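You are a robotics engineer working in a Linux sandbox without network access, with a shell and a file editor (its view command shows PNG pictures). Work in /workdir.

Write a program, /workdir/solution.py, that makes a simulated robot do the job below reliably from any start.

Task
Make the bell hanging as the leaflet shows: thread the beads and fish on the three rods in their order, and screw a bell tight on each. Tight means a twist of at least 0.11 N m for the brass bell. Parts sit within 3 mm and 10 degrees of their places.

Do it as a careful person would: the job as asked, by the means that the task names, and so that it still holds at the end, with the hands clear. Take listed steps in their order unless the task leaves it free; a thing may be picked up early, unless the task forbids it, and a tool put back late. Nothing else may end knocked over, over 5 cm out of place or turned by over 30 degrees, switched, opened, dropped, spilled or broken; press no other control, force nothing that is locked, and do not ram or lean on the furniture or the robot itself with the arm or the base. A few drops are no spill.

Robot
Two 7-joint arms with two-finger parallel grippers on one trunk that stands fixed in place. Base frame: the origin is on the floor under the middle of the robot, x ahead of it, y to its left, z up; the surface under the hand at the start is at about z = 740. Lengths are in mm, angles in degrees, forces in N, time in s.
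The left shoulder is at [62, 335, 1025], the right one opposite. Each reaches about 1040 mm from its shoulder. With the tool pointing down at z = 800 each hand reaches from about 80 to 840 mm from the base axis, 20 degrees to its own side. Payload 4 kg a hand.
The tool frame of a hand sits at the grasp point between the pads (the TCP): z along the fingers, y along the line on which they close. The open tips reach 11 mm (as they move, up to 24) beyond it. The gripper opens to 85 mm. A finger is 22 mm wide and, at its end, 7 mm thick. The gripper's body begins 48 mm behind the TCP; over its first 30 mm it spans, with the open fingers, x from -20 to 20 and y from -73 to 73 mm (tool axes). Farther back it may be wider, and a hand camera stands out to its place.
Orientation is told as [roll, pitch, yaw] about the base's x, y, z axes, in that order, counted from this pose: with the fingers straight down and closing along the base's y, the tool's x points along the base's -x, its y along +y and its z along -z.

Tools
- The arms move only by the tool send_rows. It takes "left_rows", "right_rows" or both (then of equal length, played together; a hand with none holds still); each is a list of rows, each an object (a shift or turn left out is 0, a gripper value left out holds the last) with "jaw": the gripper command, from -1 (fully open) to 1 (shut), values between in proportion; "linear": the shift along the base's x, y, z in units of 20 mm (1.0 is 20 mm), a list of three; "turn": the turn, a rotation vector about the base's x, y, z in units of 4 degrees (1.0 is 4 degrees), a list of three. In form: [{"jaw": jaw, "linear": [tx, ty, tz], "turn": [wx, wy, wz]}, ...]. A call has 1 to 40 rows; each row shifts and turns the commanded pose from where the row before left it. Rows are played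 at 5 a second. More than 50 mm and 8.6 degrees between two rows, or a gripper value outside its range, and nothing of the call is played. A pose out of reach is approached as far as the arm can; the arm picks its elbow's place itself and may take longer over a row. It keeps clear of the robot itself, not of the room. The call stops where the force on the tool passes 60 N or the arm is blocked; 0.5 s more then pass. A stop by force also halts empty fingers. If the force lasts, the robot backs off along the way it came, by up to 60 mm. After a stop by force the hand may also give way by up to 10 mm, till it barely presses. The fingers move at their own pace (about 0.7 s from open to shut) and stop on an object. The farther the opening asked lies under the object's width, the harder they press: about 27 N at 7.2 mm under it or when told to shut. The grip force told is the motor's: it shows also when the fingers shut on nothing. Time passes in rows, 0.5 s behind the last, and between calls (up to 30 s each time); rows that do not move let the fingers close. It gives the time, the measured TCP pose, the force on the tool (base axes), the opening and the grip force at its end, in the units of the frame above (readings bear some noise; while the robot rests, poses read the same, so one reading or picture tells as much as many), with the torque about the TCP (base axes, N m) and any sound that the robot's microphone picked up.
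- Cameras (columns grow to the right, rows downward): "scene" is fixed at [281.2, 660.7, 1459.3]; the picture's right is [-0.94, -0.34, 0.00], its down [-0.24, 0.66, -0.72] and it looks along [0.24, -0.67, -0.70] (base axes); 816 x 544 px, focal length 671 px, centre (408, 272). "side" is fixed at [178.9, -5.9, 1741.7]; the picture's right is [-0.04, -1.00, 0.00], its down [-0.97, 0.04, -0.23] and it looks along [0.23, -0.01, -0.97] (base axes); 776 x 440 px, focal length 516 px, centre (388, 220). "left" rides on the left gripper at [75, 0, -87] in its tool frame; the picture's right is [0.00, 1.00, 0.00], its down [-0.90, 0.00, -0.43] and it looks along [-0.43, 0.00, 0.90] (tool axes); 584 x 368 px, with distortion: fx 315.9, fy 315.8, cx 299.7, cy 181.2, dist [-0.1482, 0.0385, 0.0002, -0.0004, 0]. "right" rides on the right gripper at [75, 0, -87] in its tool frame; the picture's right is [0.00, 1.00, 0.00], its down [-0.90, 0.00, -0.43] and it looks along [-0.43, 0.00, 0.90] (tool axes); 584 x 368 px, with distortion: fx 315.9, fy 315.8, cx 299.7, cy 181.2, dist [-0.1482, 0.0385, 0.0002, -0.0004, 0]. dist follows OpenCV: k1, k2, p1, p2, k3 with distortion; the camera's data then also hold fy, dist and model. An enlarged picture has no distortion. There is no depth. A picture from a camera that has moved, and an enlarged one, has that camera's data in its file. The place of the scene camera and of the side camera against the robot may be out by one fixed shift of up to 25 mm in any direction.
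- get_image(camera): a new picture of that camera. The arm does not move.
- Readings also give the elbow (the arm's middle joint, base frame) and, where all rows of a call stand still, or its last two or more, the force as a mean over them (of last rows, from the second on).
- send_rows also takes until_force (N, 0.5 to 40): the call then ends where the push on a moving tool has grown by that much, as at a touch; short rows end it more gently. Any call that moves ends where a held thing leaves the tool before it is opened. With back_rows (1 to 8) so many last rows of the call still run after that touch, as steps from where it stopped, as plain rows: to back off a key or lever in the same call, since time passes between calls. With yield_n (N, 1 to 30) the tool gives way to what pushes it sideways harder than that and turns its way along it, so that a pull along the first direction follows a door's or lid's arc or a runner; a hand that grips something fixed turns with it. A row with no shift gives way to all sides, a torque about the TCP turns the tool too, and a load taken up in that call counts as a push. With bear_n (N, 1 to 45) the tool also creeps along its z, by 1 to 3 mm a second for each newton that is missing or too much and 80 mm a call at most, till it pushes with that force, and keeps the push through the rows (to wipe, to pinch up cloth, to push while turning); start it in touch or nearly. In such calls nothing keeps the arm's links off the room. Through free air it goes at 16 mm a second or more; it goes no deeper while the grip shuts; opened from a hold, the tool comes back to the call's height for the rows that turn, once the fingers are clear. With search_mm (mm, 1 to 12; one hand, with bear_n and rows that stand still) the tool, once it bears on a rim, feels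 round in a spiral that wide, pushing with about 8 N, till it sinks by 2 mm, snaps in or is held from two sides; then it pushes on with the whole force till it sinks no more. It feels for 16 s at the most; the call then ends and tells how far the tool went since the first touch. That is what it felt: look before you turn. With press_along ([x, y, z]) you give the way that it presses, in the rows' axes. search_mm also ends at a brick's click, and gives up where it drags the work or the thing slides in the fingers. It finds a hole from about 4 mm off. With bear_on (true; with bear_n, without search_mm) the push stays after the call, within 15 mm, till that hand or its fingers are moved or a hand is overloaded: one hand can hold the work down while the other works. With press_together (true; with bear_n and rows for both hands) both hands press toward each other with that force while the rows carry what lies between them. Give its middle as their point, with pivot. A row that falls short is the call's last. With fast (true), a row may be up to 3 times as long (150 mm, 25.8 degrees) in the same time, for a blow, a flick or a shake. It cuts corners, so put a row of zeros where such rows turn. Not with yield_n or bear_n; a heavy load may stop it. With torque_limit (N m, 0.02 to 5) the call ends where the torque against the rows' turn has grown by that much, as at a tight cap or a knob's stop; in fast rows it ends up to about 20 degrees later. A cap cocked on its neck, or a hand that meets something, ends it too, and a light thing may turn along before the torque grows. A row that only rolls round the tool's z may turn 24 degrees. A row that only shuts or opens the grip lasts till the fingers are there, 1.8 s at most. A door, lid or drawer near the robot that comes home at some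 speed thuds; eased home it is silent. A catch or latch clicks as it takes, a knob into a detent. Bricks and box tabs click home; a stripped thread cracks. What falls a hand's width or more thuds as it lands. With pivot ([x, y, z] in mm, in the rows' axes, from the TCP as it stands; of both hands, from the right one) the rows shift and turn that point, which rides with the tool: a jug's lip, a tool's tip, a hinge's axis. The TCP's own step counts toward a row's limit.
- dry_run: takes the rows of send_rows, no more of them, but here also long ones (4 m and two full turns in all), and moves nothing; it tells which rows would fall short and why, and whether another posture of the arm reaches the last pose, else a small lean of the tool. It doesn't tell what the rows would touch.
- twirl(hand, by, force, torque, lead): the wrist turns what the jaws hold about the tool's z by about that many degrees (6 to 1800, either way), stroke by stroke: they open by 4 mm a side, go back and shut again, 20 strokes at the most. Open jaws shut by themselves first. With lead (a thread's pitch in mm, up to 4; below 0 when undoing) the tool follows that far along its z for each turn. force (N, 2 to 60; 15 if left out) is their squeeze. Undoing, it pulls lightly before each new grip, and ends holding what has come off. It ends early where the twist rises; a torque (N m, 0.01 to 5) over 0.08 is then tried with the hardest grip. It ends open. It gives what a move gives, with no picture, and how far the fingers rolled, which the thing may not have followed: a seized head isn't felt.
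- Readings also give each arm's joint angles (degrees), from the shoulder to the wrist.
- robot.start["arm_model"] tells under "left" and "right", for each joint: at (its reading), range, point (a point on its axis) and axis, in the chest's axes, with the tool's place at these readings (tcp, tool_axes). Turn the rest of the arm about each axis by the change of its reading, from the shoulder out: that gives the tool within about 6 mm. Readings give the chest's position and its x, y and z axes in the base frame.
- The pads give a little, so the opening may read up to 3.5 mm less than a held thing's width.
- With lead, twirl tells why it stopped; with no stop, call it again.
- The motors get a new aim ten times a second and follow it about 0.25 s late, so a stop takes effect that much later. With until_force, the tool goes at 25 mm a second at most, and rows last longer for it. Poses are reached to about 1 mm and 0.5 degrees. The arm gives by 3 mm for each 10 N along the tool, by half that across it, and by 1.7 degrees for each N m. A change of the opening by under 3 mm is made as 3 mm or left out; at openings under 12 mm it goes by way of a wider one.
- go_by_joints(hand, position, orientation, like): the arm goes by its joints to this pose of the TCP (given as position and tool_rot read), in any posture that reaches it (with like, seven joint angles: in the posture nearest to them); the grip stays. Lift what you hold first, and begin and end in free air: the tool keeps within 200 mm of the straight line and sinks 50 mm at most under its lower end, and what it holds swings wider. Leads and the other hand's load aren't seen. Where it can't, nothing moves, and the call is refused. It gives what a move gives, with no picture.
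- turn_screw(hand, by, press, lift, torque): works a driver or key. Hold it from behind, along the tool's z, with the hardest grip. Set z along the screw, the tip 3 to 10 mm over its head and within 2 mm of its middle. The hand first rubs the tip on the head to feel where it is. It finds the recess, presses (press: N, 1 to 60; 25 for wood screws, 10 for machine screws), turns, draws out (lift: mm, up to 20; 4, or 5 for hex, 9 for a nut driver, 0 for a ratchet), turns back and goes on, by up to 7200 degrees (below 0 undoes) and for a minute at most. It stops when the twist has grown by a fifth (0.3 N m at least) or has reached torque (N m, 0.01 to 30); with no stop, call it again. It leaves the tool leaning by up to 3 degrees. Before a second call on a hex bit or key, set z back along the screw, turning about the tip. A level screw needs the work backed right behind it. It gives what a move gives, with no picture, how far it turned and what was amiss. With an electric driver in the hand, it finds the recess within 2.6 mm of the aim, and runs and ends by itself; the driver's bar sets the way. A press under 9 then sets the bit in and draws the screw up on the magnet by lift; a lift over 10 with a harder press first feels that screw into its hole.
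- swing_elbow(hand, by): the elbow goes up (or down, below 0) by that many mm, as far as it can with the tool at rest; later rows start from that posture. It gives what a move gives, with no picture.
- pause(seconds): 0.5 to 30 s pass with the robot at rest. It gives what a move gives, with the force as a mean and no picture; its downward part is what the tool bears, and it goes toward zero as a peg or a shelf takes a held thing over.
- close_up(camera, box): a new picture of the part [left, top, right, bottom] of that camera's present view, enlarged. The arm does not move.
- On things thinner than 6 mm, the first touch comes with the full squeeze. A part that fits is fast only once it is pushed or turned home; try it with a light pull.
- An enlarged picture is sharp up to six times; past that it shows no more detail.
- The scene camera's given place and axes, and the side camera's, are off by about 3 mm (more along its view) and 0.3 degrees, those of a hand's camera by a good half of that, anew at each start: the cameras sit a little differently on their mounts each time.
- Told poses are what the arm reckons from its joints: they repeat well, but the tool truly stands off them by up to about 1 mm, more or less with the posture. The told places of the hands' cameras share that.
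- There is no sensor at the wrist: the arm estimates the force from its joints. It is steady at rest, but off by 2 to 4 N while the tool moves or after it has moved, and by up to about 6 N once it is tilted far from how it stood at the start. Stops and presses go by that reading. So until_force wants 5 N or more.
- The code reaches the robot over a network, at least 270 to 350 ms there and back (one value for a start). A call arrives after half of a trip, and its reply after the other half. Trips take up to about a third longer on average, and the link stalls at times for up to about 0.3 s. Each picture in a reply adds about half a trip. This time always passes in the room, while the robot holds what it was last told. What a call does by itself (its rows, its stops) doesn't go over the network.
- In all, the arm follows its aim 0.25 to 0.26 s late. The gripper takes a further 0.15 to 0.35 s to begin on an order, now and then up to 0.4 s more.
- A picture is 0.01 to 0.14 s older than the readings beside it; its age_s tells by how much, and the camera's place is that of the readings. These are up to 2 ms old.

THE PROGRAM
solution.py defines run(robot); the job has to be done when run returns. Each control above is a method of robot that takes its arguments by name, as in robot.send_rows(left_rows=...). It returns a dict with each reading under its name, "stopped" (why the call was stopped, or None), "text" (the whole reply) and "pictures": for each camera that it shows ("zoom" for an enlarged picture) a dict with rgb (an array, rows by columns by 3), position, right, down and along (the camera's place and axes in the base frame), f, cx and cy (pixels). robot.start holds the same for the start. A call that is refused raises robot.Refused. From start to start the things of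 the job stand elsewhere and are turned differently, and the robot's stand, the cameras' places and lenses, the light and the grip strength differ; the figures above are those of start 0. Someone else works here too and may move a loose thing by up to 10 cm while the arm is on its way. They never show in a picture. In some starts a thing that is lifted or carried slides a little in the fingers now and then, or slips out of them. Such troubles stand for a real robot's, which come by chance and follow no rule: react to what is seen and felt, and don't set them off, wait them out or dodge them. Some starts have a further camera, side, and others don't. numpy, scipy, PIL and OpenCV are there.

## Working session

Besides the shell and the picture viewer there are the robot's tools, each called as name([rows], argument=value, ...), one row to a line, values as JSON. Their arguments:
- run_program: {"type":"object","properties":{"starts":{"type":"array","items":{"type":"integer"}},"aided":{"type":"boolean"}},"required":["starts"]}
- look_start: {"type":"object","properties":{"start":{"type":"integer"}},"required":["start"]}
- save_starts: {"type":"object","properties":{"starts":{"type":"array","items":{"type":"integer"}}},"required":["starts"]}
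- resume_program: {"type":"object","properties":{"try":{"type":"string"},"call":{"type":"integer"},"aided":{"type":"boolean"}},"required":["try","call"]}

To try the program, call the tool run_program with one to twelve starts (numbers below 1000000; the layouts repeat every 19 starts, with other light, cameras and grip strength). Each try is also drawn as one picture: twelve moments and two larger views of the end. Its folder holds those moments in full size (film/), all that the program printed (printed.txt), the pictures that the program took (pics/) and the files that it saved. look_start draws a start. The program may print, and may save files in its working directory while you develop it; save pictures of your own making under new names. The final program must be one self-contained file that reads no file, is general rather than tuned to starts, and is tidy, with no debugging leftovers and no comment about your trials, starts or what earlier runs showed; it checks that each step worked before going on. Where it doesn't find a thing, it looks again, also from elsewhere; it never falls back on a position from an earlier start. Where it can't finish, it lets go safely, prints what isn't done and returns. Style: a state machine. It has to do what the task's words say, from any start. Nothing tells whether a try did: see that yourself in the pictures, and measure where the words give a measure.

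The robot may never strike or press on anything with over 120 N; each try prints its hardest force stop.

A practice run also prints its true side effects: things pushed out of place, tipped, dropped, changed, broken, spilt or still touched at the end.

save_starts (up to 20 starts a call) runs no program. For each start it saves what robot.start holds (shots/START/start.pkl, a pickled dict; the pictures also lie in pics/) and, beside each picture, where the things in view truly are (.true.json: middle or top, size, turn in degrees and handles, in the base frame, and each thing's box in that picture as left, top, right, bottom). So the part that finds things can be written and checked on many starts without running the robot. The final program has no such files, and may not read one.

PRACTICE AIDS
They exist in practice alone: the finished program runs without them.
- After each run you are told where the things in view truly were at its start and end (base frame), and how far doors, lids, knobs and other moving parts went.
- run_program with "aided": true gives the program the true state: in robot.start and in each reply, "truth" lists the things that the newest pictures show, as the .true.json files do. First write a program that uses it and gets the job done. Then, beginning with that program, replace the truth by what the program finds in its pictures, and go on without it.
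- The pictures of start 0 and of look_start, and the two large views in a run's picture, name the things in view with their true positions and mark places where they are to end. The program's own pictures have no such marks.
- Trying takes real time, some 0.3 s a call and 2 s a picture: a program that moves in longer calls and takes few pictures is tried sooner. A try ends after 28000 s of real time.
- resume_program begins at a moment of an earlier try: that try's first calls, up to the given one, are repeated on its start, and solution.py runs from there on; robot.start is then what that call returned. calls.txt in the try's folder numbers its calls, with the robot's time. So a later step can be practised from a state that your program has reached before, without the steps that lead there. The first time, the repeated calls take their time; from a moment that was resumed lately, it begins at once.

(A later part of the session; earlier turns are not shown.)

```bash
cd /workdir; cat dev/e4.py; cat dev/e3.py; cat dev/rect.py; cat dev/mont.py; ls shots/0 shots/0/pics
```

```text
def run(robot):
    x=X(robot); h='right'
    def truth():
        r=robot.get_image(camera='side'); print([(t['name'][:8],t['centre'],t['yaw']) for t in r['truth'] if abs(t['centre'][0]-500)<30 and abs(t['centre'][1])<120])
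    std=set(robot.pause(seconds=.5))
    for tq in (.15,.2,.25,.3,.4,.5,.6,.8,1.0):
        x.r=robot.twirl(hand=h,by=180,lead=0.8,torque=tq); print(tq,{k:v for k,v in x.r.items() if k not in std and k!='truth'},x.r['stopped']); truth()
def run(robot):
    x=X(robot)
    try: go(x,robot)
    finally: x.save()
def go(x,robot):
    T=things(x); h='right'
    home(x,'left',[400,330,1050],180); home(x,'right',[400,-230,1000],-90)
    a=Arm(x,h)
    rod=np.array([500,-80,848.])
    def truth():
        r=robot.get_image(camera='side'); print([(t['name'],t['centre'],t['yaw'],t['tilt']) for t in r['truth'] if abs(t['centre'][0]-500)<30 and abs(t['centre'][1])<120])
    def pick(P,yaw,op,tipz,w,tag):
        x.gap(h,op)
        a.go([P[0],P[1],930],EY(yaw)); z=748+tipz+tip(w)
        a.fine([P[0],P[1],z+60],EY(yaw)); x.zoom(h,P,35,tag+' hover')
        a.fine([P[0],P[1],z],EY(yaw)); x.zoom(h,P,30,tag+' open'); x.gap(h,0); x.zoom(h,P,30,tag+' shut')
        a.go([P[0],P[1],940]); x.show(h)
        return z-748
    def place(off,yaw,depth,c,tag):
        a.go([rod[0],rod[1],940],EY(yaw))
        a.fine([rod[0],rod[1],rod[2]+off+25],EY(yaw)); x.zoom(h,a.now()[0]-[0,0,off],38,tag+' above')
        a.fine([rod[0],rod[1],rod[2]+off+2],EY(yaw)); x.zoom(h,a.now()[0]-[0,0,c],28,tag+' near')
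        a.go(a.p-[0,0,10],step=1.5,until_force=8,tag='in'); 
        a.go(a.p-[0,0,depth-8],step=5,until_force=10,tag='down')
        x.zoom(h,a.now()[0]-[0,0,c],28,tag+' down')
    off=pick([353,-147,756.5],-180,36,1.5,20.6,'red'); place(off,-180,68,off-8,'red'); x.gap(h,35); print([k for k in x.r if 'sound' in k or 'heard' in k],x.r['text'][-150:]); a.go(a.p+[0,0,110]); truth()
    ph=np.radians(-27); P=np.array([359-5.75*np.cos(ph),12-5.75*np.sin(ph),762.5])
    off=pick(P,-27,34,8,14,'fish'); place(off,-90,53,off-14,'fish'); x.gap(h,30); a.go(a.p+[0,0,110]); truth()
    off=pick([406,-217,756.5],-90,40,1.5,20.6,'yellow'); place(off,-90,24,off-8,'yellow'); x.gap(h,35); a.go(a.p+[0,0,80]); truth()
    off=pick([401,-147,768],-90,48,18,33,'bell')
    a.go([rod[0],rod[1],940],EY(-90))
    a.fine([rod[0],rod[1],rod[2]+off+25],EY(-90)); x.zoom(h,a.now()[0]-[0,0,off],38,'bell above')
    a.fine([rod[0],rod[1],rod[2]+off+2],EY(-90)); x.zoom(h,a.now()[0]-[0,0,20],30,'bell near')
    a.go(a.p-[0,0,10],step=1,until_force=6,tag='in')
    x.zoom(h,rod+[0,0,15],35,'bell on')
    truth()
    for i in range(3):
        x.r=robot.twirl(hand=h,by=720,lead=0.8,torque=0.15); print(x.r['text'][-220:]); x.show(h)
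        x.zoom(h,rod+[0,0,15],35,'bell on'); truth()
        if x.r['stopped']: break
import pickle,numpy as np,cv2,json
def rect(pic,O,ex,ey,w,h,s):
    X,Y=np.meshgrid(np.arange(-w*s,w*s+1)/s,np.arange(-h*s,h*s+1)/s)
    P=np.array(O)+X[...,None]*np.array(ex)+Y[...,None]*np.array(ey)
    q=(P-pic['position'])@np.array([pic['right'],pic['down'],pic['along']]).T
    u=(q[...,0]/q[...,2]*pic['f']+pic['cx']-.5).astype('f4');v=(q[...,1]/q[...,2]*pic['f']+pic['cy']-.5).astype('f4')
    im=cv2.remap(pic['rgb'][...,::-1].copy(),u,v,cv2.INTER_CUBIC)
    st=5 if w<60 else 10
    for k in range(-(w//st)*st,w+1,st):
        cv2.line(im,((k+w)*s,0),((k+w)*s,2*h*s),(255,255,0),1); cv2.putText(im,str(k),((k+w)*s+2,12),0,.4,(255,255,255))
    for k in range(-(h//st)*st,h+1,st):
        cv2.line(im,(0,(k+h)*s),(2*w*s,(k+h)*s),(255,255,0),1); cv2.putText(im,str(k),(2,(k+h)*s-2),0,.4,(255,255,255))
    return im
import sys,cv2,numpy as np
def mont(files,out,cols=2,scale=1.0):
    ims=[cv2.imread(f) for f in files]
    ims=[cv2.resize(i,None,fx=scale,fy=scale,interpolation=cv2.INTER_AREA if scale<1 else cv2.INTER_CUBIC) for i in ims]
    h=max(i.shape[0] for i in ims);w=max(i.shape[1] for i in ims)
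    rows=(len(ims)+cols-1)//cols
    M=np.zeros((rows*h,cols*w,3),np.uint8)
    for k,i in enumerate(ims):
        M[k//cols*h:k//cols*h+i.shape[0],k%cols*w:k%cols*w+i.shape[1]]=i
    cv2.imwrite(out,M)
if __name__=='__main__':
    mont(sys.argv[4:],sys.argv[1],int(sys.argv[2]),float(sys.argv[3]))
shots/0:
pics
start.pkl

shots/0/pics:
000_left.json
000_left.png
000_left.true.json
000_right.json
000_right.png
000_right.true.json
000_scene.json
000_scene.png
000_scene.true.json
000_side.json
000_side.png
000_side.true.json
```

View /workdir/start0/pics/000_scene.png

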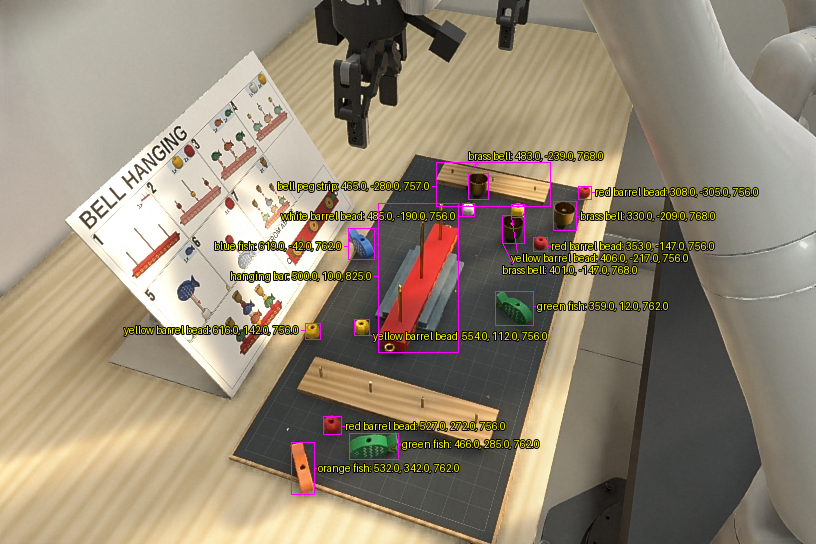

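```bash
cd /workdir; python3 - <<'E'
import json,glob
for s in range(19):
    T={}
    for f in glob.glob(f'shots/{s}/pics/*.true.json'):
        d=json.load(open(f))
        d=d if isinstance(d,list) else d.get('things',d)
        for t in d:
            T[(t['name'],tuple(t.get('centre',t.get('top',[]))))]=t
    if s==0:
        for t in T.values(): print(t)
    print(s,len(T))
E
python3 -c "
import pickle;d=pickle.load(open('/workdir/shots/0/start.pkl','rb'));print({k:(v if k not in('pictures','text') else '') for k,v in d.items()})"
```

```text
{'name': 'red barrel bead', 'centre': [353.0, -147.0, 756.0], 'size': [22.0, 22.0, 17.0], 'yaw': -17.0, 'tilt': 0, 'foot_top_z': [748.0, 765.0]}
{'name': 'green fish', 'centre': [466.0, 285.0, 762.0], 'size': [57.0, 14.0, 29.0], 'yaw': -152.0, 'tilt': 0, 'foot_top_z': [748.0, 777.0], 'box': [457, 19, 489, 70]}
{'name': 'yellow barrel bead', 'centre': [554.0, 112.0, 756.0], 'size': [22.0, 22.0, 17.0], 'yaw': 0.0, 'tilt': 0, 'foot_top_z': [748.0, 765.0], 'box': [323, 102, 341, 119]}
{'name': 'yellow barrel bead', 'centre': [406.0, -217.0, 756.0], 'size': [22.0, 22.0, 17.0], 'yaw': 138.0, 'tilt': 0, 'foot_top_z': [748.0, 765.0], 'box': [53, -12, 76, 10]}
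{'name': 'orange fish', 'centre': [532.0, 342.0, 762.0], 'size': [57.0, 14.0, 29.0], 'yaw': -52.0, 'tilt': 0, 'foot_top_z': [748.0, 777.0], 'box': [479, 81, 526, 119]}
{'name': 'white barrel bead', 'centre': [485.0, -190.0, 756.0], 'size': [22.0, 22.0, 17.0], 'yaw': -90.0, 'tilt': 0, 'foot_top_z': [748.0, 765.0], 'box': [88, 54, 108, 72]}
{'name': 'blue fish', 'centre': [619.0, -42.0, 762.0], 'size': [57.0, 14.0, 29.0], 'yaw': -36.0, 'tilt': 0, 'foot_top_z': [748.0, 777.0], 'box': [201, 140, 232, 181]}
{'name': 'red barrel bead', 'centre': [527.0, 272.0, 756.0], 'size': [22.0, 22.0, 17.0], 'yaw': -75.0, 'tilt': 0, 'foot_top_z': [748.0, 765.0], 'box': [445, 84, 463, 102]}
{'name': 'red barrel bead', 'centre': [308.0, -305.0, 756.0], 'size': [22.0, 22.0, 17.0], 'yaw': -56.0, 'tilt': 0, 'foot_top_z': [748.0, 765.0]}
{'name': 'green fish', 'centre': [359.0, 12.0, 762.0], 'size': [57.0, 14.0, 29.0], 'yaw': -27.0, 'tilt': 0, 'foot_top_z': [748.0, 777.0]}
{'name': 'yellow barrel bead', 'centre': [616.0, 142.0, 756.0], 'size': [22.0, 22.0, 17.0], 'yaw': 62.0, 'tilt': 0, 'foot_top_z': [748.0, 765.0], 'box': [345, 148, 360, 164]}
{'name': 'brass bell', 'centre': [401.0, -147.0, 768.0], 'size': [34.0, 34.0, 40.0], 'yaw': 86.0, 'tilt': 0, 'foot_top_z': [748.0, 788.0], 'box': [86, -20, 127, 5]}
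{'name': 'brass bell', 'centre': [483.0, -239.0, 768.0], 'size': [34.0, 34.0, 40.0], 'yaw': 32.0, 'tilt': 0, 'foot_top_z': [748.0, 788.0], 'box': [34, 49, 74, 81]}
{'name': 'brass bell', 'centre': [330.0, -209.0, 768.0], 'size': [34.0, 34.0, 40.0], 'yaw': 36.0, 'tilt': 0, 'foot_top_z': [748.0, 788.0]}
{'name': 'bell peg strip', 'centre': [465.0, -280.0, 757.0], 'size': [56.0, 194.0, 18.0], 'yaw': -90.0, 'tilt': 0, 'foot_top_z': [748.0, 766.0], 'box': [-7, -16, 83, 126]}
{'name': 'hanging bar', 'centre': [500.0, 10.0, 825.0], 'size': [281.0, 40.0, 137.0], 'yaw': -90.0, 'tilt': 0, 'foot_top_z': [757.0, 894.0], 'box': [140, 52, 365, 91]}
0 16
1 16
2 16
3 16
4 16
5 16
6 16
7 16
8 16
9 16
10 16
11 16
12 16
13 16
14 16
15 16
16 16
17 16
18 16
{'stopped': None, 'text': '', 't': 0.0, 'left_position': [538.6, 71.0, 1075.4], 'left_tool_rot': [0.0, 0.0, 0.1], 'left_ft_force': [0.0, 0.0, 0.0], 'left_torque': [0.0, 0.0, 0.0], 'left_finger_gap': 85.1, 'left_gripper_force': 0.1, 'left_joint angles': [18.0, 35.0, -22.5, 54.8, 12.7, 92.3, 143.7], 'left_elbow': [289.0, 262.0, 1371.1], 'right_position': [460.5, -288.6, 1033.2], 'right_tool_rot': [0.0, 0.0, 0.0], 'right_ft_force': [0.0, 0.0, 0.0], 'right_torque': [0.0, 0.0, 0.0], 'right_finger_gap': 85.1, 'right_gripper_force': 0.2, 'right_joint angles': [-42.8, 38.0, -85.2, 91.2, 38.0, 86.0, 135.9], 'right_elbow': [239.1, -511.0, 1360.0], 'chest position': [0.1, 0.1, 1024.8], 'chest axes': [[1.0, 0.0004, 0.0], [-0.0004, 1.0, 0.0], [0.0, 0.0, 1.0]], 'pictures': '', 'arm_model': {'left': {'at': [17.96, 34.99, -22.54, 54.79, 12.67, 92.31, 143.75], 'range': [[-175.0, 175.0], [-126.0, 126.0], [-175.0, 175.0], [2.0, 145.0], [-175.0, 175.0], [-117.0, 117.0], [-175.0, 175.0]], 'point': [[60.0, 330.0, -128.4], [61.7, 335.1, 0.0], [178.4, 304.0, 172.4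], [289.4, 261.8, 346.1], [453.7, 133.8, 355.8], [539.0, 71.1, 360.0], [538.8, 70.9, 192.6]], 'axis': [[0.0, 0.0, -1.0], [0.3083, 0.9513, 0.0], [0.5455, -0.1768, 0.8193], [0.5835, 0.7818, -0.2198], [0.8061, -0.5904, 0.0397], [0.5909, 0.8067, -0.0006], [-0.0008, -0.0001, -1.0]], 'slides': [False, False, False, False, False, False, False], 'tcp': [538.7, 70.9, 50.5], 'tool_axes': [[-1.0, -0.0006, 0.0008], [-0.0006, 1.0, -0.0001], [-0.0008, -0.0001, -1.0]]}, 'right': {'at': [-42.84, 38.0, -85.17, 91.2, 37.96, 86.05, 135.9], 'range': [[-175.0, 175.0], [-126.0, 126.0], [-175.0, 175.0], [2.0, 145.0], [-175.0, 175.0], [-117.0, 117.0], [-175.0, 175.0]], 'point': [[60.0, -330.0, -128.4], [56.3, -333.9, 0.0], [147.0, -426.7, 165.8], [238.6, -511.0, 335.5], [384.7, -362.5, 325.2], [460.5, -288.8, 317.9], [460.5, -288.7, 150.5]], 'axis': [[0.0, 0.0, 1.0], [0.68, 0.7332, 0.0], [-0.4514, 0.4186, -0.788], [-0.5185, 0.5957, 0.6134], [-0.7167, -0.6941, 0.0683], [-0.6957, 0.7183, -0.0004], [-0.0007, -0.0002, 1.0]], 'slides': [False, False, False, False, False, False, False], 'tcp': [460.6, -288.7, 8.4], 'tool_axes': [[-1.0, 0.0002, -0.0007], [0.0002, 1.0, 0.0002], [0.0007, 0.0002, -1.0]]}}}
```

```bash
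cd /workdir; cat > dev/truth.py <<'E'
import json,glob,numpy as np
def layout(s):
    T={}
    for f in sorted(glob.glob(f'/workdir/shots/{s%19}/pics/*.true.json')):
        d=json.load(open(f))
        d=d if isinstance(d,list) else d.get('things',d)
        for t in d: T[(t['name'],tuple(t['centre']))]=t
    return sorted(T.values(),key=lambda t:t['name'])
if __name__=='__main__':
    for s in range(19):
        L=layout(s); print('--',s, 'side' if glob.glob(f'/workdir/shots/{s}/pics/*side.png') else '')
        o=[]
        for t in L:
            n=t['name'].split(); n=n[0][:3]+n[-1][:2]
            c=t['centre']; o.append(f"{n}({c[0]:.0f},{c[1]:.0f},{c[2]:.0f}"+(f",y{t['yaw']:.0f}" if 'fish' in t['name'] or t['tilt']>3 else '')+(f",T{t['tilt']}" if t['tilt']>1 else '')+')')
        print(' '.join(o))
E
python3 dev/truth.py
```

```text
-- 0 side
belst(465,-280,757) blufi(619,-42,762,y-36) brabe(401,-147,768) brabe(483,-239,768) brabe(330,-209,768) grefi(466,285,762,y-152) grefi(359,12,762,y-27) hanba(500,10,825) orafi(532,342,762,y-52) redbe(353,-147,756) redbe(527,272,756) redbe(308,-305,756) whibe(485,-190,756) yelbe(554,112,756) yelbe(406,-217,756) yelbe(616,142,756)
-- 1 side
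belst(665,-280,757) blufi(563,77,762,y118) brabe(672,-167,768) brabe(554,-239,768) brabe(829,-12,768) fisst(665,210,763,y-90) grefi(586,-79,762,y-150) grefi(503,199,762,y114) orafi(689,222,772,y-13) redbe(570,-195,756) redbe(565,137,756) redbe(524,-74,756) whibe(573,-157,756) yelbe(625,72,756) yelbe(630,-205,756) yelbe(682,361,751,y150,T26)
-- 2 side
barho(450,60,758) blufi(344,31,762,y-147) brabe(323,-219,778) brabe(417,-194,768) brabe(609,87,755,y-113,T65) grefi(283,143,762,y-153) grefi(570,221,762,y169) hanba(450,60,825) orafi(349,166,762,y-88) redbe(320,-71,756) redbe(530,363,756) redbe(264,45,756) whibe(330,-141,756) yelbe(531,99,756) yelbe(372,-148,756) yelbe(286,345,756)
-- 3 side
belst(415,-280,757) blufi(316,190,772,y-164) brabe(335,-241,768) brabe(425,-230,764,y-177,T72) brabe(343,-58,768) grefi(504,282,762,y-124) grefi(535,-6,762,y-147) hanba(450,10,825) orafi(325,376,747,y-20,T90) redbe(301,-174,756) redbe(377,388,748,y156,T180) redbe(267,-215,756) whibe(368,-134,756) yelbe(337,36,756) yelbe(424,-182,756) yelbe(554,138,756)
-- 4 side
blufi(350,-23,762,y134) brabe(411,-311,778) brabe(481,-305,778) brabe(609,-372,768) fisst(465,160,763,y-90) grefi(474,319,747,y-9,T90) grefi(369,77,762,y3) hanba(500,-40,825) orafi(426,120,769,y-96,T19) redbe(377,-160,756) redbe(301,112,756) redbe(624,-160,756) whibe(371,-227,756) yelbe(543,228,756) yelbe(445,-185,756) yelbe(433,243,756)
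-- 5 side
belst(415,-230,757) blufi(262,74,762,y95) brabe(358,-221,778) brabe(381,-65,768) brabe(273,-257,768) fisst(415,260,763,y-90) grefi(467,314,762,y-172) grefi(567,152,762,y-149) orafi(481,409,760,y45,T20) redbe(310,-100,756) redbe(354,142,756) redbe(560,100,756) whibe(335,-167,756) yelbe(297,326,756) yelbe(435,-128,756) yelbe(272,203,756)
-- 6 side
blufi(604,343,747,y-52,T90) brabe(400,-105,768) brabe(326,-138,768) brabe(260,-39,768) fisst(415,310,763,y-90) grefi(395,355,762,y-180) grefi(292,187,762,y139) hanba(450,110,825) orafi(258,299,762,y83) redbe(305,-66,756) redbe(365,221,756) redbe(534,-67,756) whibe(415,-59,756) yelbe(346,123,756) yelbe(347,-26,756) yelbe(377,445,756)
-- 7 side
belst(415,-180,757) blufi(396,348,762,y175) brabe(394,-168,778) brabe(304,-110,768) brabe(241,-67,760) fisst(415,310,763,y-90) grefi(253,76,762,y173) grefi(464,433,762,y-159) orafi(298,232,762,y113) redbe(368,-13,756) redbe(565,420,756) redbe(568,-218,756) whibe(313,-15,756) yelbe(255,329,756) yelbe(437,-68,756) yelbe(318,171,756)
-- 8 side
blufi(288,288,760,y-153,T16) brabe(413,-266,778) brabe(475,-343,756,y10,T88) brabe(420,-82,768) fisst(465,210,763,y-90) grefi(285,153,759,y-173,T14) grefi(449,188,772,y-20) hanba(500,10,825) orafi(312,32,762,y-61) redbe(362,-139,756) redbe(372,275,756) redbe(545,-220,756) whibe(395,-203,756) yelbe(374,-16,756) yelbe(401,-160,756) yelbe(430,76,756)
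-- 9 side
belst(415,-280,757) blufi(553,-9,762,y50) brabe(380,-115,768) brabe(405,-307,778) brabe(295,-328,768) grefi(493,211,772,y147) grefi(282,111,762,y130) hanba(450,10,825) orafi(252,16,762,y106) redbe(324,-110,756) redbe(353,157,756) redbe(559,-105,756) whibe(435,-190,756) yelbe(526,106,756) yelbe(318,-191,756) yelbe(531,296,756)
-- 10 side
belst(515,-130,757) blufi(367,354,765,y42,T12) brabe(428,27,768) brabe(515,-130,778) brabe(562,-79,764,y20,T72) fisst(515,360,763,y-90) grefi(370,444,762,y86) grefi(478,288,762,y42) orafi(313,117,747,y146,T90) redbe(485,27,756) redbe(434,212,756) redbe(403,-192,748) whibe(476,-15,756) yelbe(381,182,756) yelbe(529,-45,756) yelbe(350,256,756)
-- 11 side
belst(515,-330,757) blufi(384,257,762,y116) brabe(402,-293,763,y11,T73) brabe(501,-282,763,y172,T65) brabe(677,-289,768) grefi(510,286,762,y-164) grefi(662,-156,762,y154) hanba(550,-40,825) orafi(393,-97,762,y140) redbe(420,-245,756) redbe(465,27,756) redbe(412,2,756) whibe(421,-189,756) yelbe(360,96,756) yelbe(476,-237,756) yelbe(432,234,756)
-- 12 side
barho(450,10,758) blufi(353,-86,762,y-176) brabe(307,-298,768) brabe(369,-178,768) brabe(549,-282,768) grefi(229,-87,751,y-27,T95) grefi(518,-84,762,y-84) hanba(450,10,825) orafi(345,330,762,y2) redbe(320,-195,756) redbe(253,28,756) redbe(311,-29,756) whibe(423,-159,756) yelbe(575,242,756) yelbe(333,-127,756) yelbe(564,-17,756)
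-- 13 side
blufi(377,195,762,y105) brabe(308,-82,768) brabe(399,-217,778) brabe(534,-192,768) fisst(415,260,763,y-90) grefi(280,-17,762,y-47) grefi(544,71,762,y-75) hanba(450,60,825) orafi(277,295,766,y-71,T19) redbe(402,-80,756) redbe(363,319,756) redbe(352,32,756) whibe(308,-162,756) yelbe(572,267,756) yelbe(411,-125,756) yelbe(272,138,756)
-- 14 side
belst(465,-330,757) blufi(493,274,762,y-24) brabe(439,-165,768) brabe(480,-338,778) brabe(628,-281,768) fisst(465,160,763,y-90) grefi(589,72,762,y-180) grefi(416,322,747,y11,T90) orafi(401,180,772,y-151) redbe(363,-232,756) redbe(402,-74,756) redbe(390,-7,756) whibe(462,-218,756) yelbe(325,14,756) yelbe(384,-170,756) yelbe(583,-20,756)
-- 15 side
belst(515,-230,757) blufi(528,396,762,y89) brabe(398,-252,763,y-21,T74) brabe(476,-57,768) brabe(353,-166,768) fisst(515,260,763,y-90) grefi(323,233,747,y134,T90) grefi(472,342,762,y-86) orafi(651,193,762,y95) redbe(420,-145,756) redbe(452,64,756) redbe(379,75,756) whibe(474,-102,756) yelbe(671,114,756) yelbe(539,-135,756) yelbe(359,363,756)
-- 16 side
belle(741,20,873) blufi(343,92,762,y-146) brabe(325,-275,778) brabe(415,-280,778) brabe(348,-84,768) grefi(566,260,762,y-162) grefi(335,3,762,y132) hanba(450,10,825) orafi(563,71,762,y-145) redbe(333,-179,756) redbe(568,374,750,y-14,T96) redbe(276,-232,756) whibe(400,-136,756) yelbe(339,278,756) yelbe(376,-179,756) yelbe(534,-3,756)
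-- 17 side
belst(415,-230,757) blufi(410,247,772,y129) brabe(296,-261,764,y-56,T72) brabe(430,-221,778) brabe(529,-313,755,y-50,T65) fisst(415,260,763,y-90) grefi(566,259,762,y-121) grefi(559,155,762,y-134) orafi(260,38,762,y-108) redbe(342,-162,756) redbe(318,106,756) redbe(253,-44,756) whibe(399,-131,756) yelbe(349,364,756) yelbe(371,-87,756) yelbe(255,232,756)
-- 18 side
blufi(420,40,762,y87) brabe(390,-180,778) brabe(447,-202,778) brabe(605,3,768) fisst(465,310,763,y-90) grefi(583,106,762,y55) grefi(426,352,766,y-42,T16) hanba(500,110,825) orafi(589,300,772,y111) redbe(360,-24,756) redbe(490,378,756) redbe(331,14,756) whibe(443,-48,756) yelbe(425,135,756) yelbe(430,-120,756) yelbe(315,461,750,y141,T19)
```

```bash
cd /workdir; python3 - <<'E'
import pickle
for s in range(19):
    d=pickle.load(open(f'shots/{s}/start.pkl','rb'))
    print(s,d['left_position'],d['left_tool_rot'],d['left_joint angles'],'|',d['right_position'],d['right_joint angles'],d['chest position'],list(d['pictures']), d['pictures']['scene']['position'].round() if hasattr(d['pictures']['scene']['position'],'round') else d['pictures']['scene']['position'])
print({k:v for k,v in d['pictures']['left'].items() if k!='rgb'})
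print({k:v for k,v in d['pictures']['scene'].items() if k!='rgb'})
E
```

```text
0 [538.6, 71.0, 1075.4] [0.0, 0.0, 0.1] [18.0, 35.0, -22.5, 54.8, 12.7, 92.3, 143.7] | [460.5, -288.6, 1033.2] [-42.8, 38.0, -85.2, 91.2, 38.0, 86.0, 135.9] [0.1, 0.1, 1024.8] ['scene', 'right', 'left', 'side'] [ 281.  661. 1459.]
1 [431.5, 156.6, 1053.0] [0.1, 0.0, 0.0] [-15.7, 24.4, -60.5, 87.3, 21.4, 80.8, 134.1] | [489.6, -236.1, 1010.1] [-25.4, 31.6, -60.9, 87.7, 28.0, 77.2, 141.8] [0.0, 0.2, 1024.7] ['scene', 'right', 'left', 'side'] [ 824. -471. 1506.]
2 [434.3, 149.9, 1058.8] [0.0, 0.1, 0.0] [-4.1, 19.5, -41.7, 85.7, 13.0, 79.8, 141.7] | [410.6, -207.0, 1101.0] [-32.7, 20.7, -73.2, 86.2, 19.8, 87.7, 139.8] [0.1, -0.1, 1024.6] ['scene', 'right', 'left', 'side'] [ -38. -393. 1475.]
3 [450.2, 93.2, 1084.5] [0.0, 0.0, 0.1] [17.1, 21.5, -21.5, 74.2, 7.7, 85.7, 142.1] | [458.0, -292.8, 1024.7] [-44.0, 39.3, -86.6, 92.9, 39.3, 85.5, 134.9] [0.1, 0.1, 1024.9] ['scene', 'right', 'left', 'side'] [  59. -440. 1525.]
4 [445.9, 108.0, 1044.0] [0.0, 0.1, 0.0] [7.5, 22.7, -33.3, 82.4, 12.4, 78.7, 138.9] | [458.5, -291.7, 1103.6] [-41.8, 28.1, -77.0, 80.9, 27.3, 92.0, 147.5] [-0.0, -0.1, 1024.8] ['scene', 'right', 'left', 'side'] [ 344.  719. 1386.]
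5 [487.2, 240.6, 1024.9] [0.0, 0.0, 0.0] [-6.7, 21.0, -26.3, 87.0, 9.5, 74.2, 159.3] | [483.2, -249.0, 1016.9] [-30.7, 33.4, -68.6, 88.5, 31.4, 79.7, 139.7] [0.1, -0.0, 1024.8] ['scene', 'right', 'left', 'side'] [ 138. -411. 1586.]
6 [517.7, 346.2, 1022.1] [0.0, 0.0, 0.1] [36.1, 30.1, 62.1, 85.4, -26.7, 80.5, -152.9] | [447.9, -103.3, 1117.3] [14.6, 20.6, -24.2, 70.0, 8.3, 91.1, 142.7] [-0.1, -0.0, 1024.7] ['scene', 'right', 'left', 'side'] [ 186. -522. 1356.]
7 [476.4, 374.5, 1039.0] [0.1, -0.1, 0.2] [123.8, -47.5, 81.9, 90.8, 47.3, 95.4, 139.9] | [452.5, -83.4, 1035.7] [13.8, 24.5, -28.1, 80.3, 11.6, 78.0, 138.0] [0.1, 0.1, 1024.8] ['scene', 'right', 'left', 'side'] [ 352.  834. 1393.]
8 [517.2, 166.5, 1041.1] [0.0, 0.0, 0.0] [-0.4, 28.5, -33.6, 74.6, 15.5, 81.3, 147.8] | [401.8, -223.7, 1095.0] [-40.6, 27.6, -89.0, 89.2, 27.6, 90.1, 131.9] [0.0, 0.1, 1024.7] ['scene', 'right', 'left', 'side'] [ 242. -707. 1505.]
9 [455.8, 61.9, 1118.4] [0.0, 0.0, 0.0] [24.3, 24.0, -16.6, 63.7, 6.7, 93.1, 140.8] | [428.7, -334.1, 1113.8] [119.2, -33.2, 80.5, 87.6, 33.0, 97.1, 144.2] [-0.0, 0.0, 1024.8] ['scene', 'right', 'left', 'side'] [ 185.  696. 1348.]
10 [463.5, 283.7, 1019.0] [0.0, 0.0, 0.0] [133.7, -43.1, 87.2, 95.7, 43.1, 87.8, 130.4] | [536.7, -83.9, 1009.5] [11.3, 36.1, -30.7, 67.4, 17.6, 80.9, 140.1] [0.1, 0.0, 1024.8] ['scene', 'right', 'left', 'side'] [  88. -286. 1589.]
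11 [454.7, 68.0, 1088.3] [-0.1, 0.1, 0.0] [22.1, 23.6, -18.4, 70.1, 7.2, 87.4, 140.6] | [434.0, -327.4, 1056.9] [123.0, -42.1, 77.7, 95.8, 41.1, 93.8, 133.9] [-0.1, 0.1, 1024.8] ['scene', 'right', 'left', 'side'] [ 242.  658. 1409.]
12 [455.0, 68.2, 1037.5] [0.0, 0.0, 0.3] [14.0, 26.5, -31.2, 77.7, 13.5, 79.4, 134.8] | [398.2, -370.5, 1098.6] [108.4, -35.3, 73.2, 94.4, 33.9, 96.0, 145.3] [-0.3, -0.2, 1024.8] ['scene', 'right', 'left', 'side'] [  61. -489. 1531.]
13 [494.0, 226.0, 1042.5] [-0.1, 0.0, 0.1] [-25.5, 33.7, -67.5, 81.8, 30.9, 84.6, 138.7] | [426.8, -170.4, 1078.0] [-10.2, 17.3, -45.7, 85.6, 12.4, 82.2, 144.2] [-0.1, 0.0, 1024.9] ['scene', 'right', 'left', 'side'] [ 754. -232. 1573.]
14 [504.1, 202.8, 1041.8] [0.0, 0.0, 0.0] [-9.1, 26.5, -39.8, 79.4, 16.9, 80.1, 149.4] | [459.0, -291.1, 1080.1] [-42.9, 31.7, -81.3, 84.7, 31.3, 89.9, 143.1] [0.1, 0.1, 1024.7] ['scene', 'right', 'left', 'side'] [ 256.  650. 1437.]
15 [470.0, 272.9, 1067.1] [0.0, 0.0, 0.1] [-8.4, 15.9, -21.8, 85.2, 5.9, 80.1, 166.3] | [444.2, -118.9, 1085.5] [10.7, 19.5, -26.3, 77.7, 8.5, 84.8, 143.5] [0.0, 0.0, 1024.7] ['scene', 'right', 'left', 'side'] [ 788. -409. 1515.]
16 [542.1, 38.3, 1087.7] [0.0, 0.0, 0.0] [24.2, 37.8, -17.4, 46.5, 10.6, 96.9, 143.2] | [457.4, -396.4, 1100.3] [35.3, 17.8, 62.9, 84.0, -15.9, 87.8, -152.9] [0.0, -0.0, 1024.9] ['scene', 'right', 'left', 'side'] [ 452.  728. 1433.]
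17 [493.7, 226.9, 1055.5] [0.0, -0.1, 0.0] [-1.5, 20.5, -21.5, 81.1, 7.5, 79.7, 159.9] | [489.5, -237.3, 1063.0] [-27.4, 31.6, -67.6, 80.3, 29.1, 86.9, 141.3] [0.2, 0.1, 1024.8] ['scene', 'right', 'left', 'side'] [ 226.  617. 1524.]
18 [479.4, 255.7, 1042.6] [0.0, 0.0, 0.0] [-33.5, 34.1, -74.3, 85.7, 32.9, 84.9, 138.9] | [441.0, -128.4, 1087.6] [3.3, 19.9, -35.9, 78.4, 11.5, 85.3, 141.5] [-0.0, -0.1, 1024.9] ['scene', 'right', 'left', 'side'] [ 685. -285. 1599.]
{'position': array([ 404.3,  255.4, 1131.1]), 'right': array([-8.e-04,  1.e+00, -2.e-04]), 'down': array([9.017e-01, 8.000e-04, 4.323e-01]), 'along': array([ 4.323e-01,  1.000e-04, -9.017e-01]), 'f': 315.9, 'cx': 299.7, 'cy': 181.2, 'fy': 315.8, 'dist': array([-0.1482,  0.0385,  0.0002, -0.0004,  0.    ]), 'model': 'radial', 'age_s': 0.034}
{'position': array([ 685.1, -285.2, 1599.1]), 'right': array([0.7987, 0.6017, 0.    ]), 'down': array([ 0.5046, -0.6698, -0.5448]), 'along': array([-0.3278,  0.4351, -0.8386]), 'f': 597.7, 'cx': 408.0, 'cy': 272.0, 'age_s': 0.076}
```

```bash
cd /workdir; ls runs/004_start3/pics | head -80; ls runs/006_start0/pics | tr '\n' ' '; python3 - <<'E'
import pickle
for f in ['runs/004_start3/log.pkl','runs/006_start0/log.pkl']:
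    L=pickle.load(open(f,'rb'))
    print([(i,p['tag']) for i,p in enumerate(L)])
E
```

```text
000_left.json
000_left.png
000_right.json
000_right.png
000_scene.json
000_scene.png
000_side.json
000_side.png
007_zoom.json
007_zoom.png
010_zoom.json
010_zoom.png
016_zoom.json
016_zoom.png
018_zoom.json
018_zoom.png
025_zoom.json
025_zoom.png
027_zoom.json
027_zoom.png
034_zoom.json
034_zoom.png
037_zoom.json
037_zoom.png
042_zoom.json
042_zoom.png
049_zoom.json
049_zoom.png
051_zoom.json
051_zoom.png
056_zoom.json
056_zoom.png
063_zoom.json
063_zoom.png
066_zoom.json
066_zoom.png
071_zoom.json
071_zoom.png
080_zoom.json
080_zoom.png
081_zoom.json
081_zoom.png
082_zoom.json
082_zoom.png
083_zoom.json
083_zoom.png
086_zoom.json
086_zoom.png
089_zoom.json
089_zoom.png
000_left.json 000_left.png 000_right.json 000_right.png 000_scene.json 000_scene.png 000_side.json 000_side.png 008_zoom.json 008_zoom.png 011_zoom.json 011_zoom.png 013_zoom.json 013_zoom.png 018_zoom.json 018_zoom.png 023_zoom.json 023_zoom.png 027_zoom.json 027_zoom.png 031_side.json 031_side.png 038_zoom.json 038_zoom.png 043_zoom.json 043_zoom.png 045_zoom.json 045_zoom.png 053_zoom.json 053_zoom.png 056_zoom.json 056_zoom.png 060_zoom.json 060_zoom.png 064_side.json 064_side.png 070_zoom.json 070_zoom.png 075_zoom.json 075_zoom.png 077_zoom.json 077_zoom.png 083_zoom.json 083_zoom.png 088_zoom.json 088_zoom.png 092_zoom.json 092_zoom.png 095_side.json 095_side.png 100_zoom.json 100_zoom.png 104_zoom.json 104_zoom.png 107_zoom.json 107_zoom.png 114_zoom.json 114_zoom.png 118_zoom.json 118_zoom.png 121_zoom.json 121_zoom.png 122_side.json 122_side.png 125_zoom.json 125_zoom.png 126_side.json 126_side.png 129_zoom.json 129_zoom.png 130_side.json 130_side.png 133_zoom.json 133_zoom.png 134_side.json 134_side.png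 [(0, '{"name": "red barrel bead", "centre": [377.0, 388.0, 748.0], "size": [22.0, 22.0, 17.0], "yaw": 156.0, "tilt": 180, "foot_top_z": [740.0, 757.0]}'), (1, '{"name": "red barrel bead", "centre": [377.0, 388.0, 748.0], "size": [22.0, 22.0, 17.0], "yaw": 156.0, "tilt": 180, "foot_top_z": [740.0, 757.0]}'), (2, '{"name": "orange fish", "centre": [325.0, 376.0, 747.0], "size": [57.0, 14.0, 29.0], "yaw": -20.0, "tilt": 90, "foot_top_z": [740.0, 754.0]}'), (3, '{"name": "orange fish", "centre": [325.0, 376.0, 747.0], "size": [57.0, 14.0, 29.0], "yaw": -20.0, "tilt": 90, "foot_top_z": [740.0, 754.0]}'), (4, '{"name": "brass bell", "centre": [425.0, -230.0, 764.0], "size": [34.0, 34.0, 40.0], "yaw": -177.0, "tilt": 72, "foot_top_z": [739.0, 788.0]}'), (5, '{"name": "brass bell", "centre": [425.0, -230.0, 764.0], "size": [34.0, 34.0, 40.0], "yaw": -177.0, "tilt": 72, "foot_top_z": [739.0, 788.0]}'), (6, '{"name": "red barrel bead", "centre": [301.0, -174.0, 756.0], "size": [22.0, 22.0, 17.0], "yaw": 10.0, "tilt": 0, "foot_top_z": [748.0, 765.0]}'), (7, '{"name": "red barrel bead", "centre": [301.0, -174.0, 756.0], "size": [22.0, 22.0, 17.0], "yaw": 10.0, "tilt": 0, "foot_top_z": [748.0, 765.0]}'), (8, '{"name": "red barrel bead", "centre": [301.0, -174.0, 756.0], "size": [22.0, 22.0, 17.0], "yaw": 10.0, "tilt": 0, "foot_top_z": [748.0, 765.0]}'), (9, '{"name": "green fish", "centre": [504.0, 282.0, 762.0], "size": [57.0, 14.0, 29.0], "yaw": -124.0, "tilt": 0, "foot_top_z": [748.0, 777.0]}'), (10, '{"name": "green fish", "centre": [504.0, 282.0, 762.0], "size": [57.0, 14.0, 29.0], "yaw": -124.0, "tilt": 0, "foot_top_z": [748.0, 777.0]}'), (11, '{"name": "green fish", "centre": [504.0, 282.0, 762.0], "size": [57.0, 14.0, 29.0], "yaw": -124.0, "tilt": 0, "foot_top_z": [748.0, 777.0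]}'), (12, '{"name": "brass bell", "centre": [335.0, -241.0, 768.0], "size": [34.0, 34.0, 40.0], "yaw": -118.0, "tilt": 0, "foot_top_z": [748.0, 788.0]}'), (13, '{"name": "brass bell", "centre": [335.0, -241.0, 768.0], "size": [34.0, 34.0, 40.0], "yaw": -118.0, "tilt": 0, "foot_top_z": [748.0, 788.0]}'), (14, '{"name": "brass bell", "centre": [335.0, -241.0, 768.0], "size": [34.0, 34.0, 40.0], "yaw": -118.0, "tilt": 0, "foot_top_z": [748.0, 788.0]}'), (15, 'bar'), (16, 'tipm'), (17, 'tipl'), (18, 'tipr'), (19, 'tipm'), (20, 'bar')]
[(0, 'red hover'), (1, 'red open'), (2, 'red shut'), (3, 'red above'), (4, 'red near'), (5, 'red down'), (6, 'fish hover'), (7, 'fish open'), (8, 'fish shut'), (9, 'fish above'), (10, 'fish near'), (11, 'fish down'), (12, 'yellow hover'), (13, 'yellow open'), (14, 'yellow shut'), (15, 'yellow above'), (16, 'yellow near'), (17, 'yellow down'), (18, 'bell hover'), (19, 'bell open'), (20, 'bell shut'), (21, 'bell above'), (22, 'bell near'), (23, 'bell on'), (24, 'bell on'), (25, 'bell on'), (26, 'bell on')]
```

```bash
cd /workdir; python3 dev/mont.py view/a.png 4 0.66 $(ls runs/004_start3/pics/*zoom.png); python3 dev/mont.py view/b.png 4 0.66 $(ls runs/006_start0/pics/*zoom.png | head -24)
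```

```text
(no output)
```

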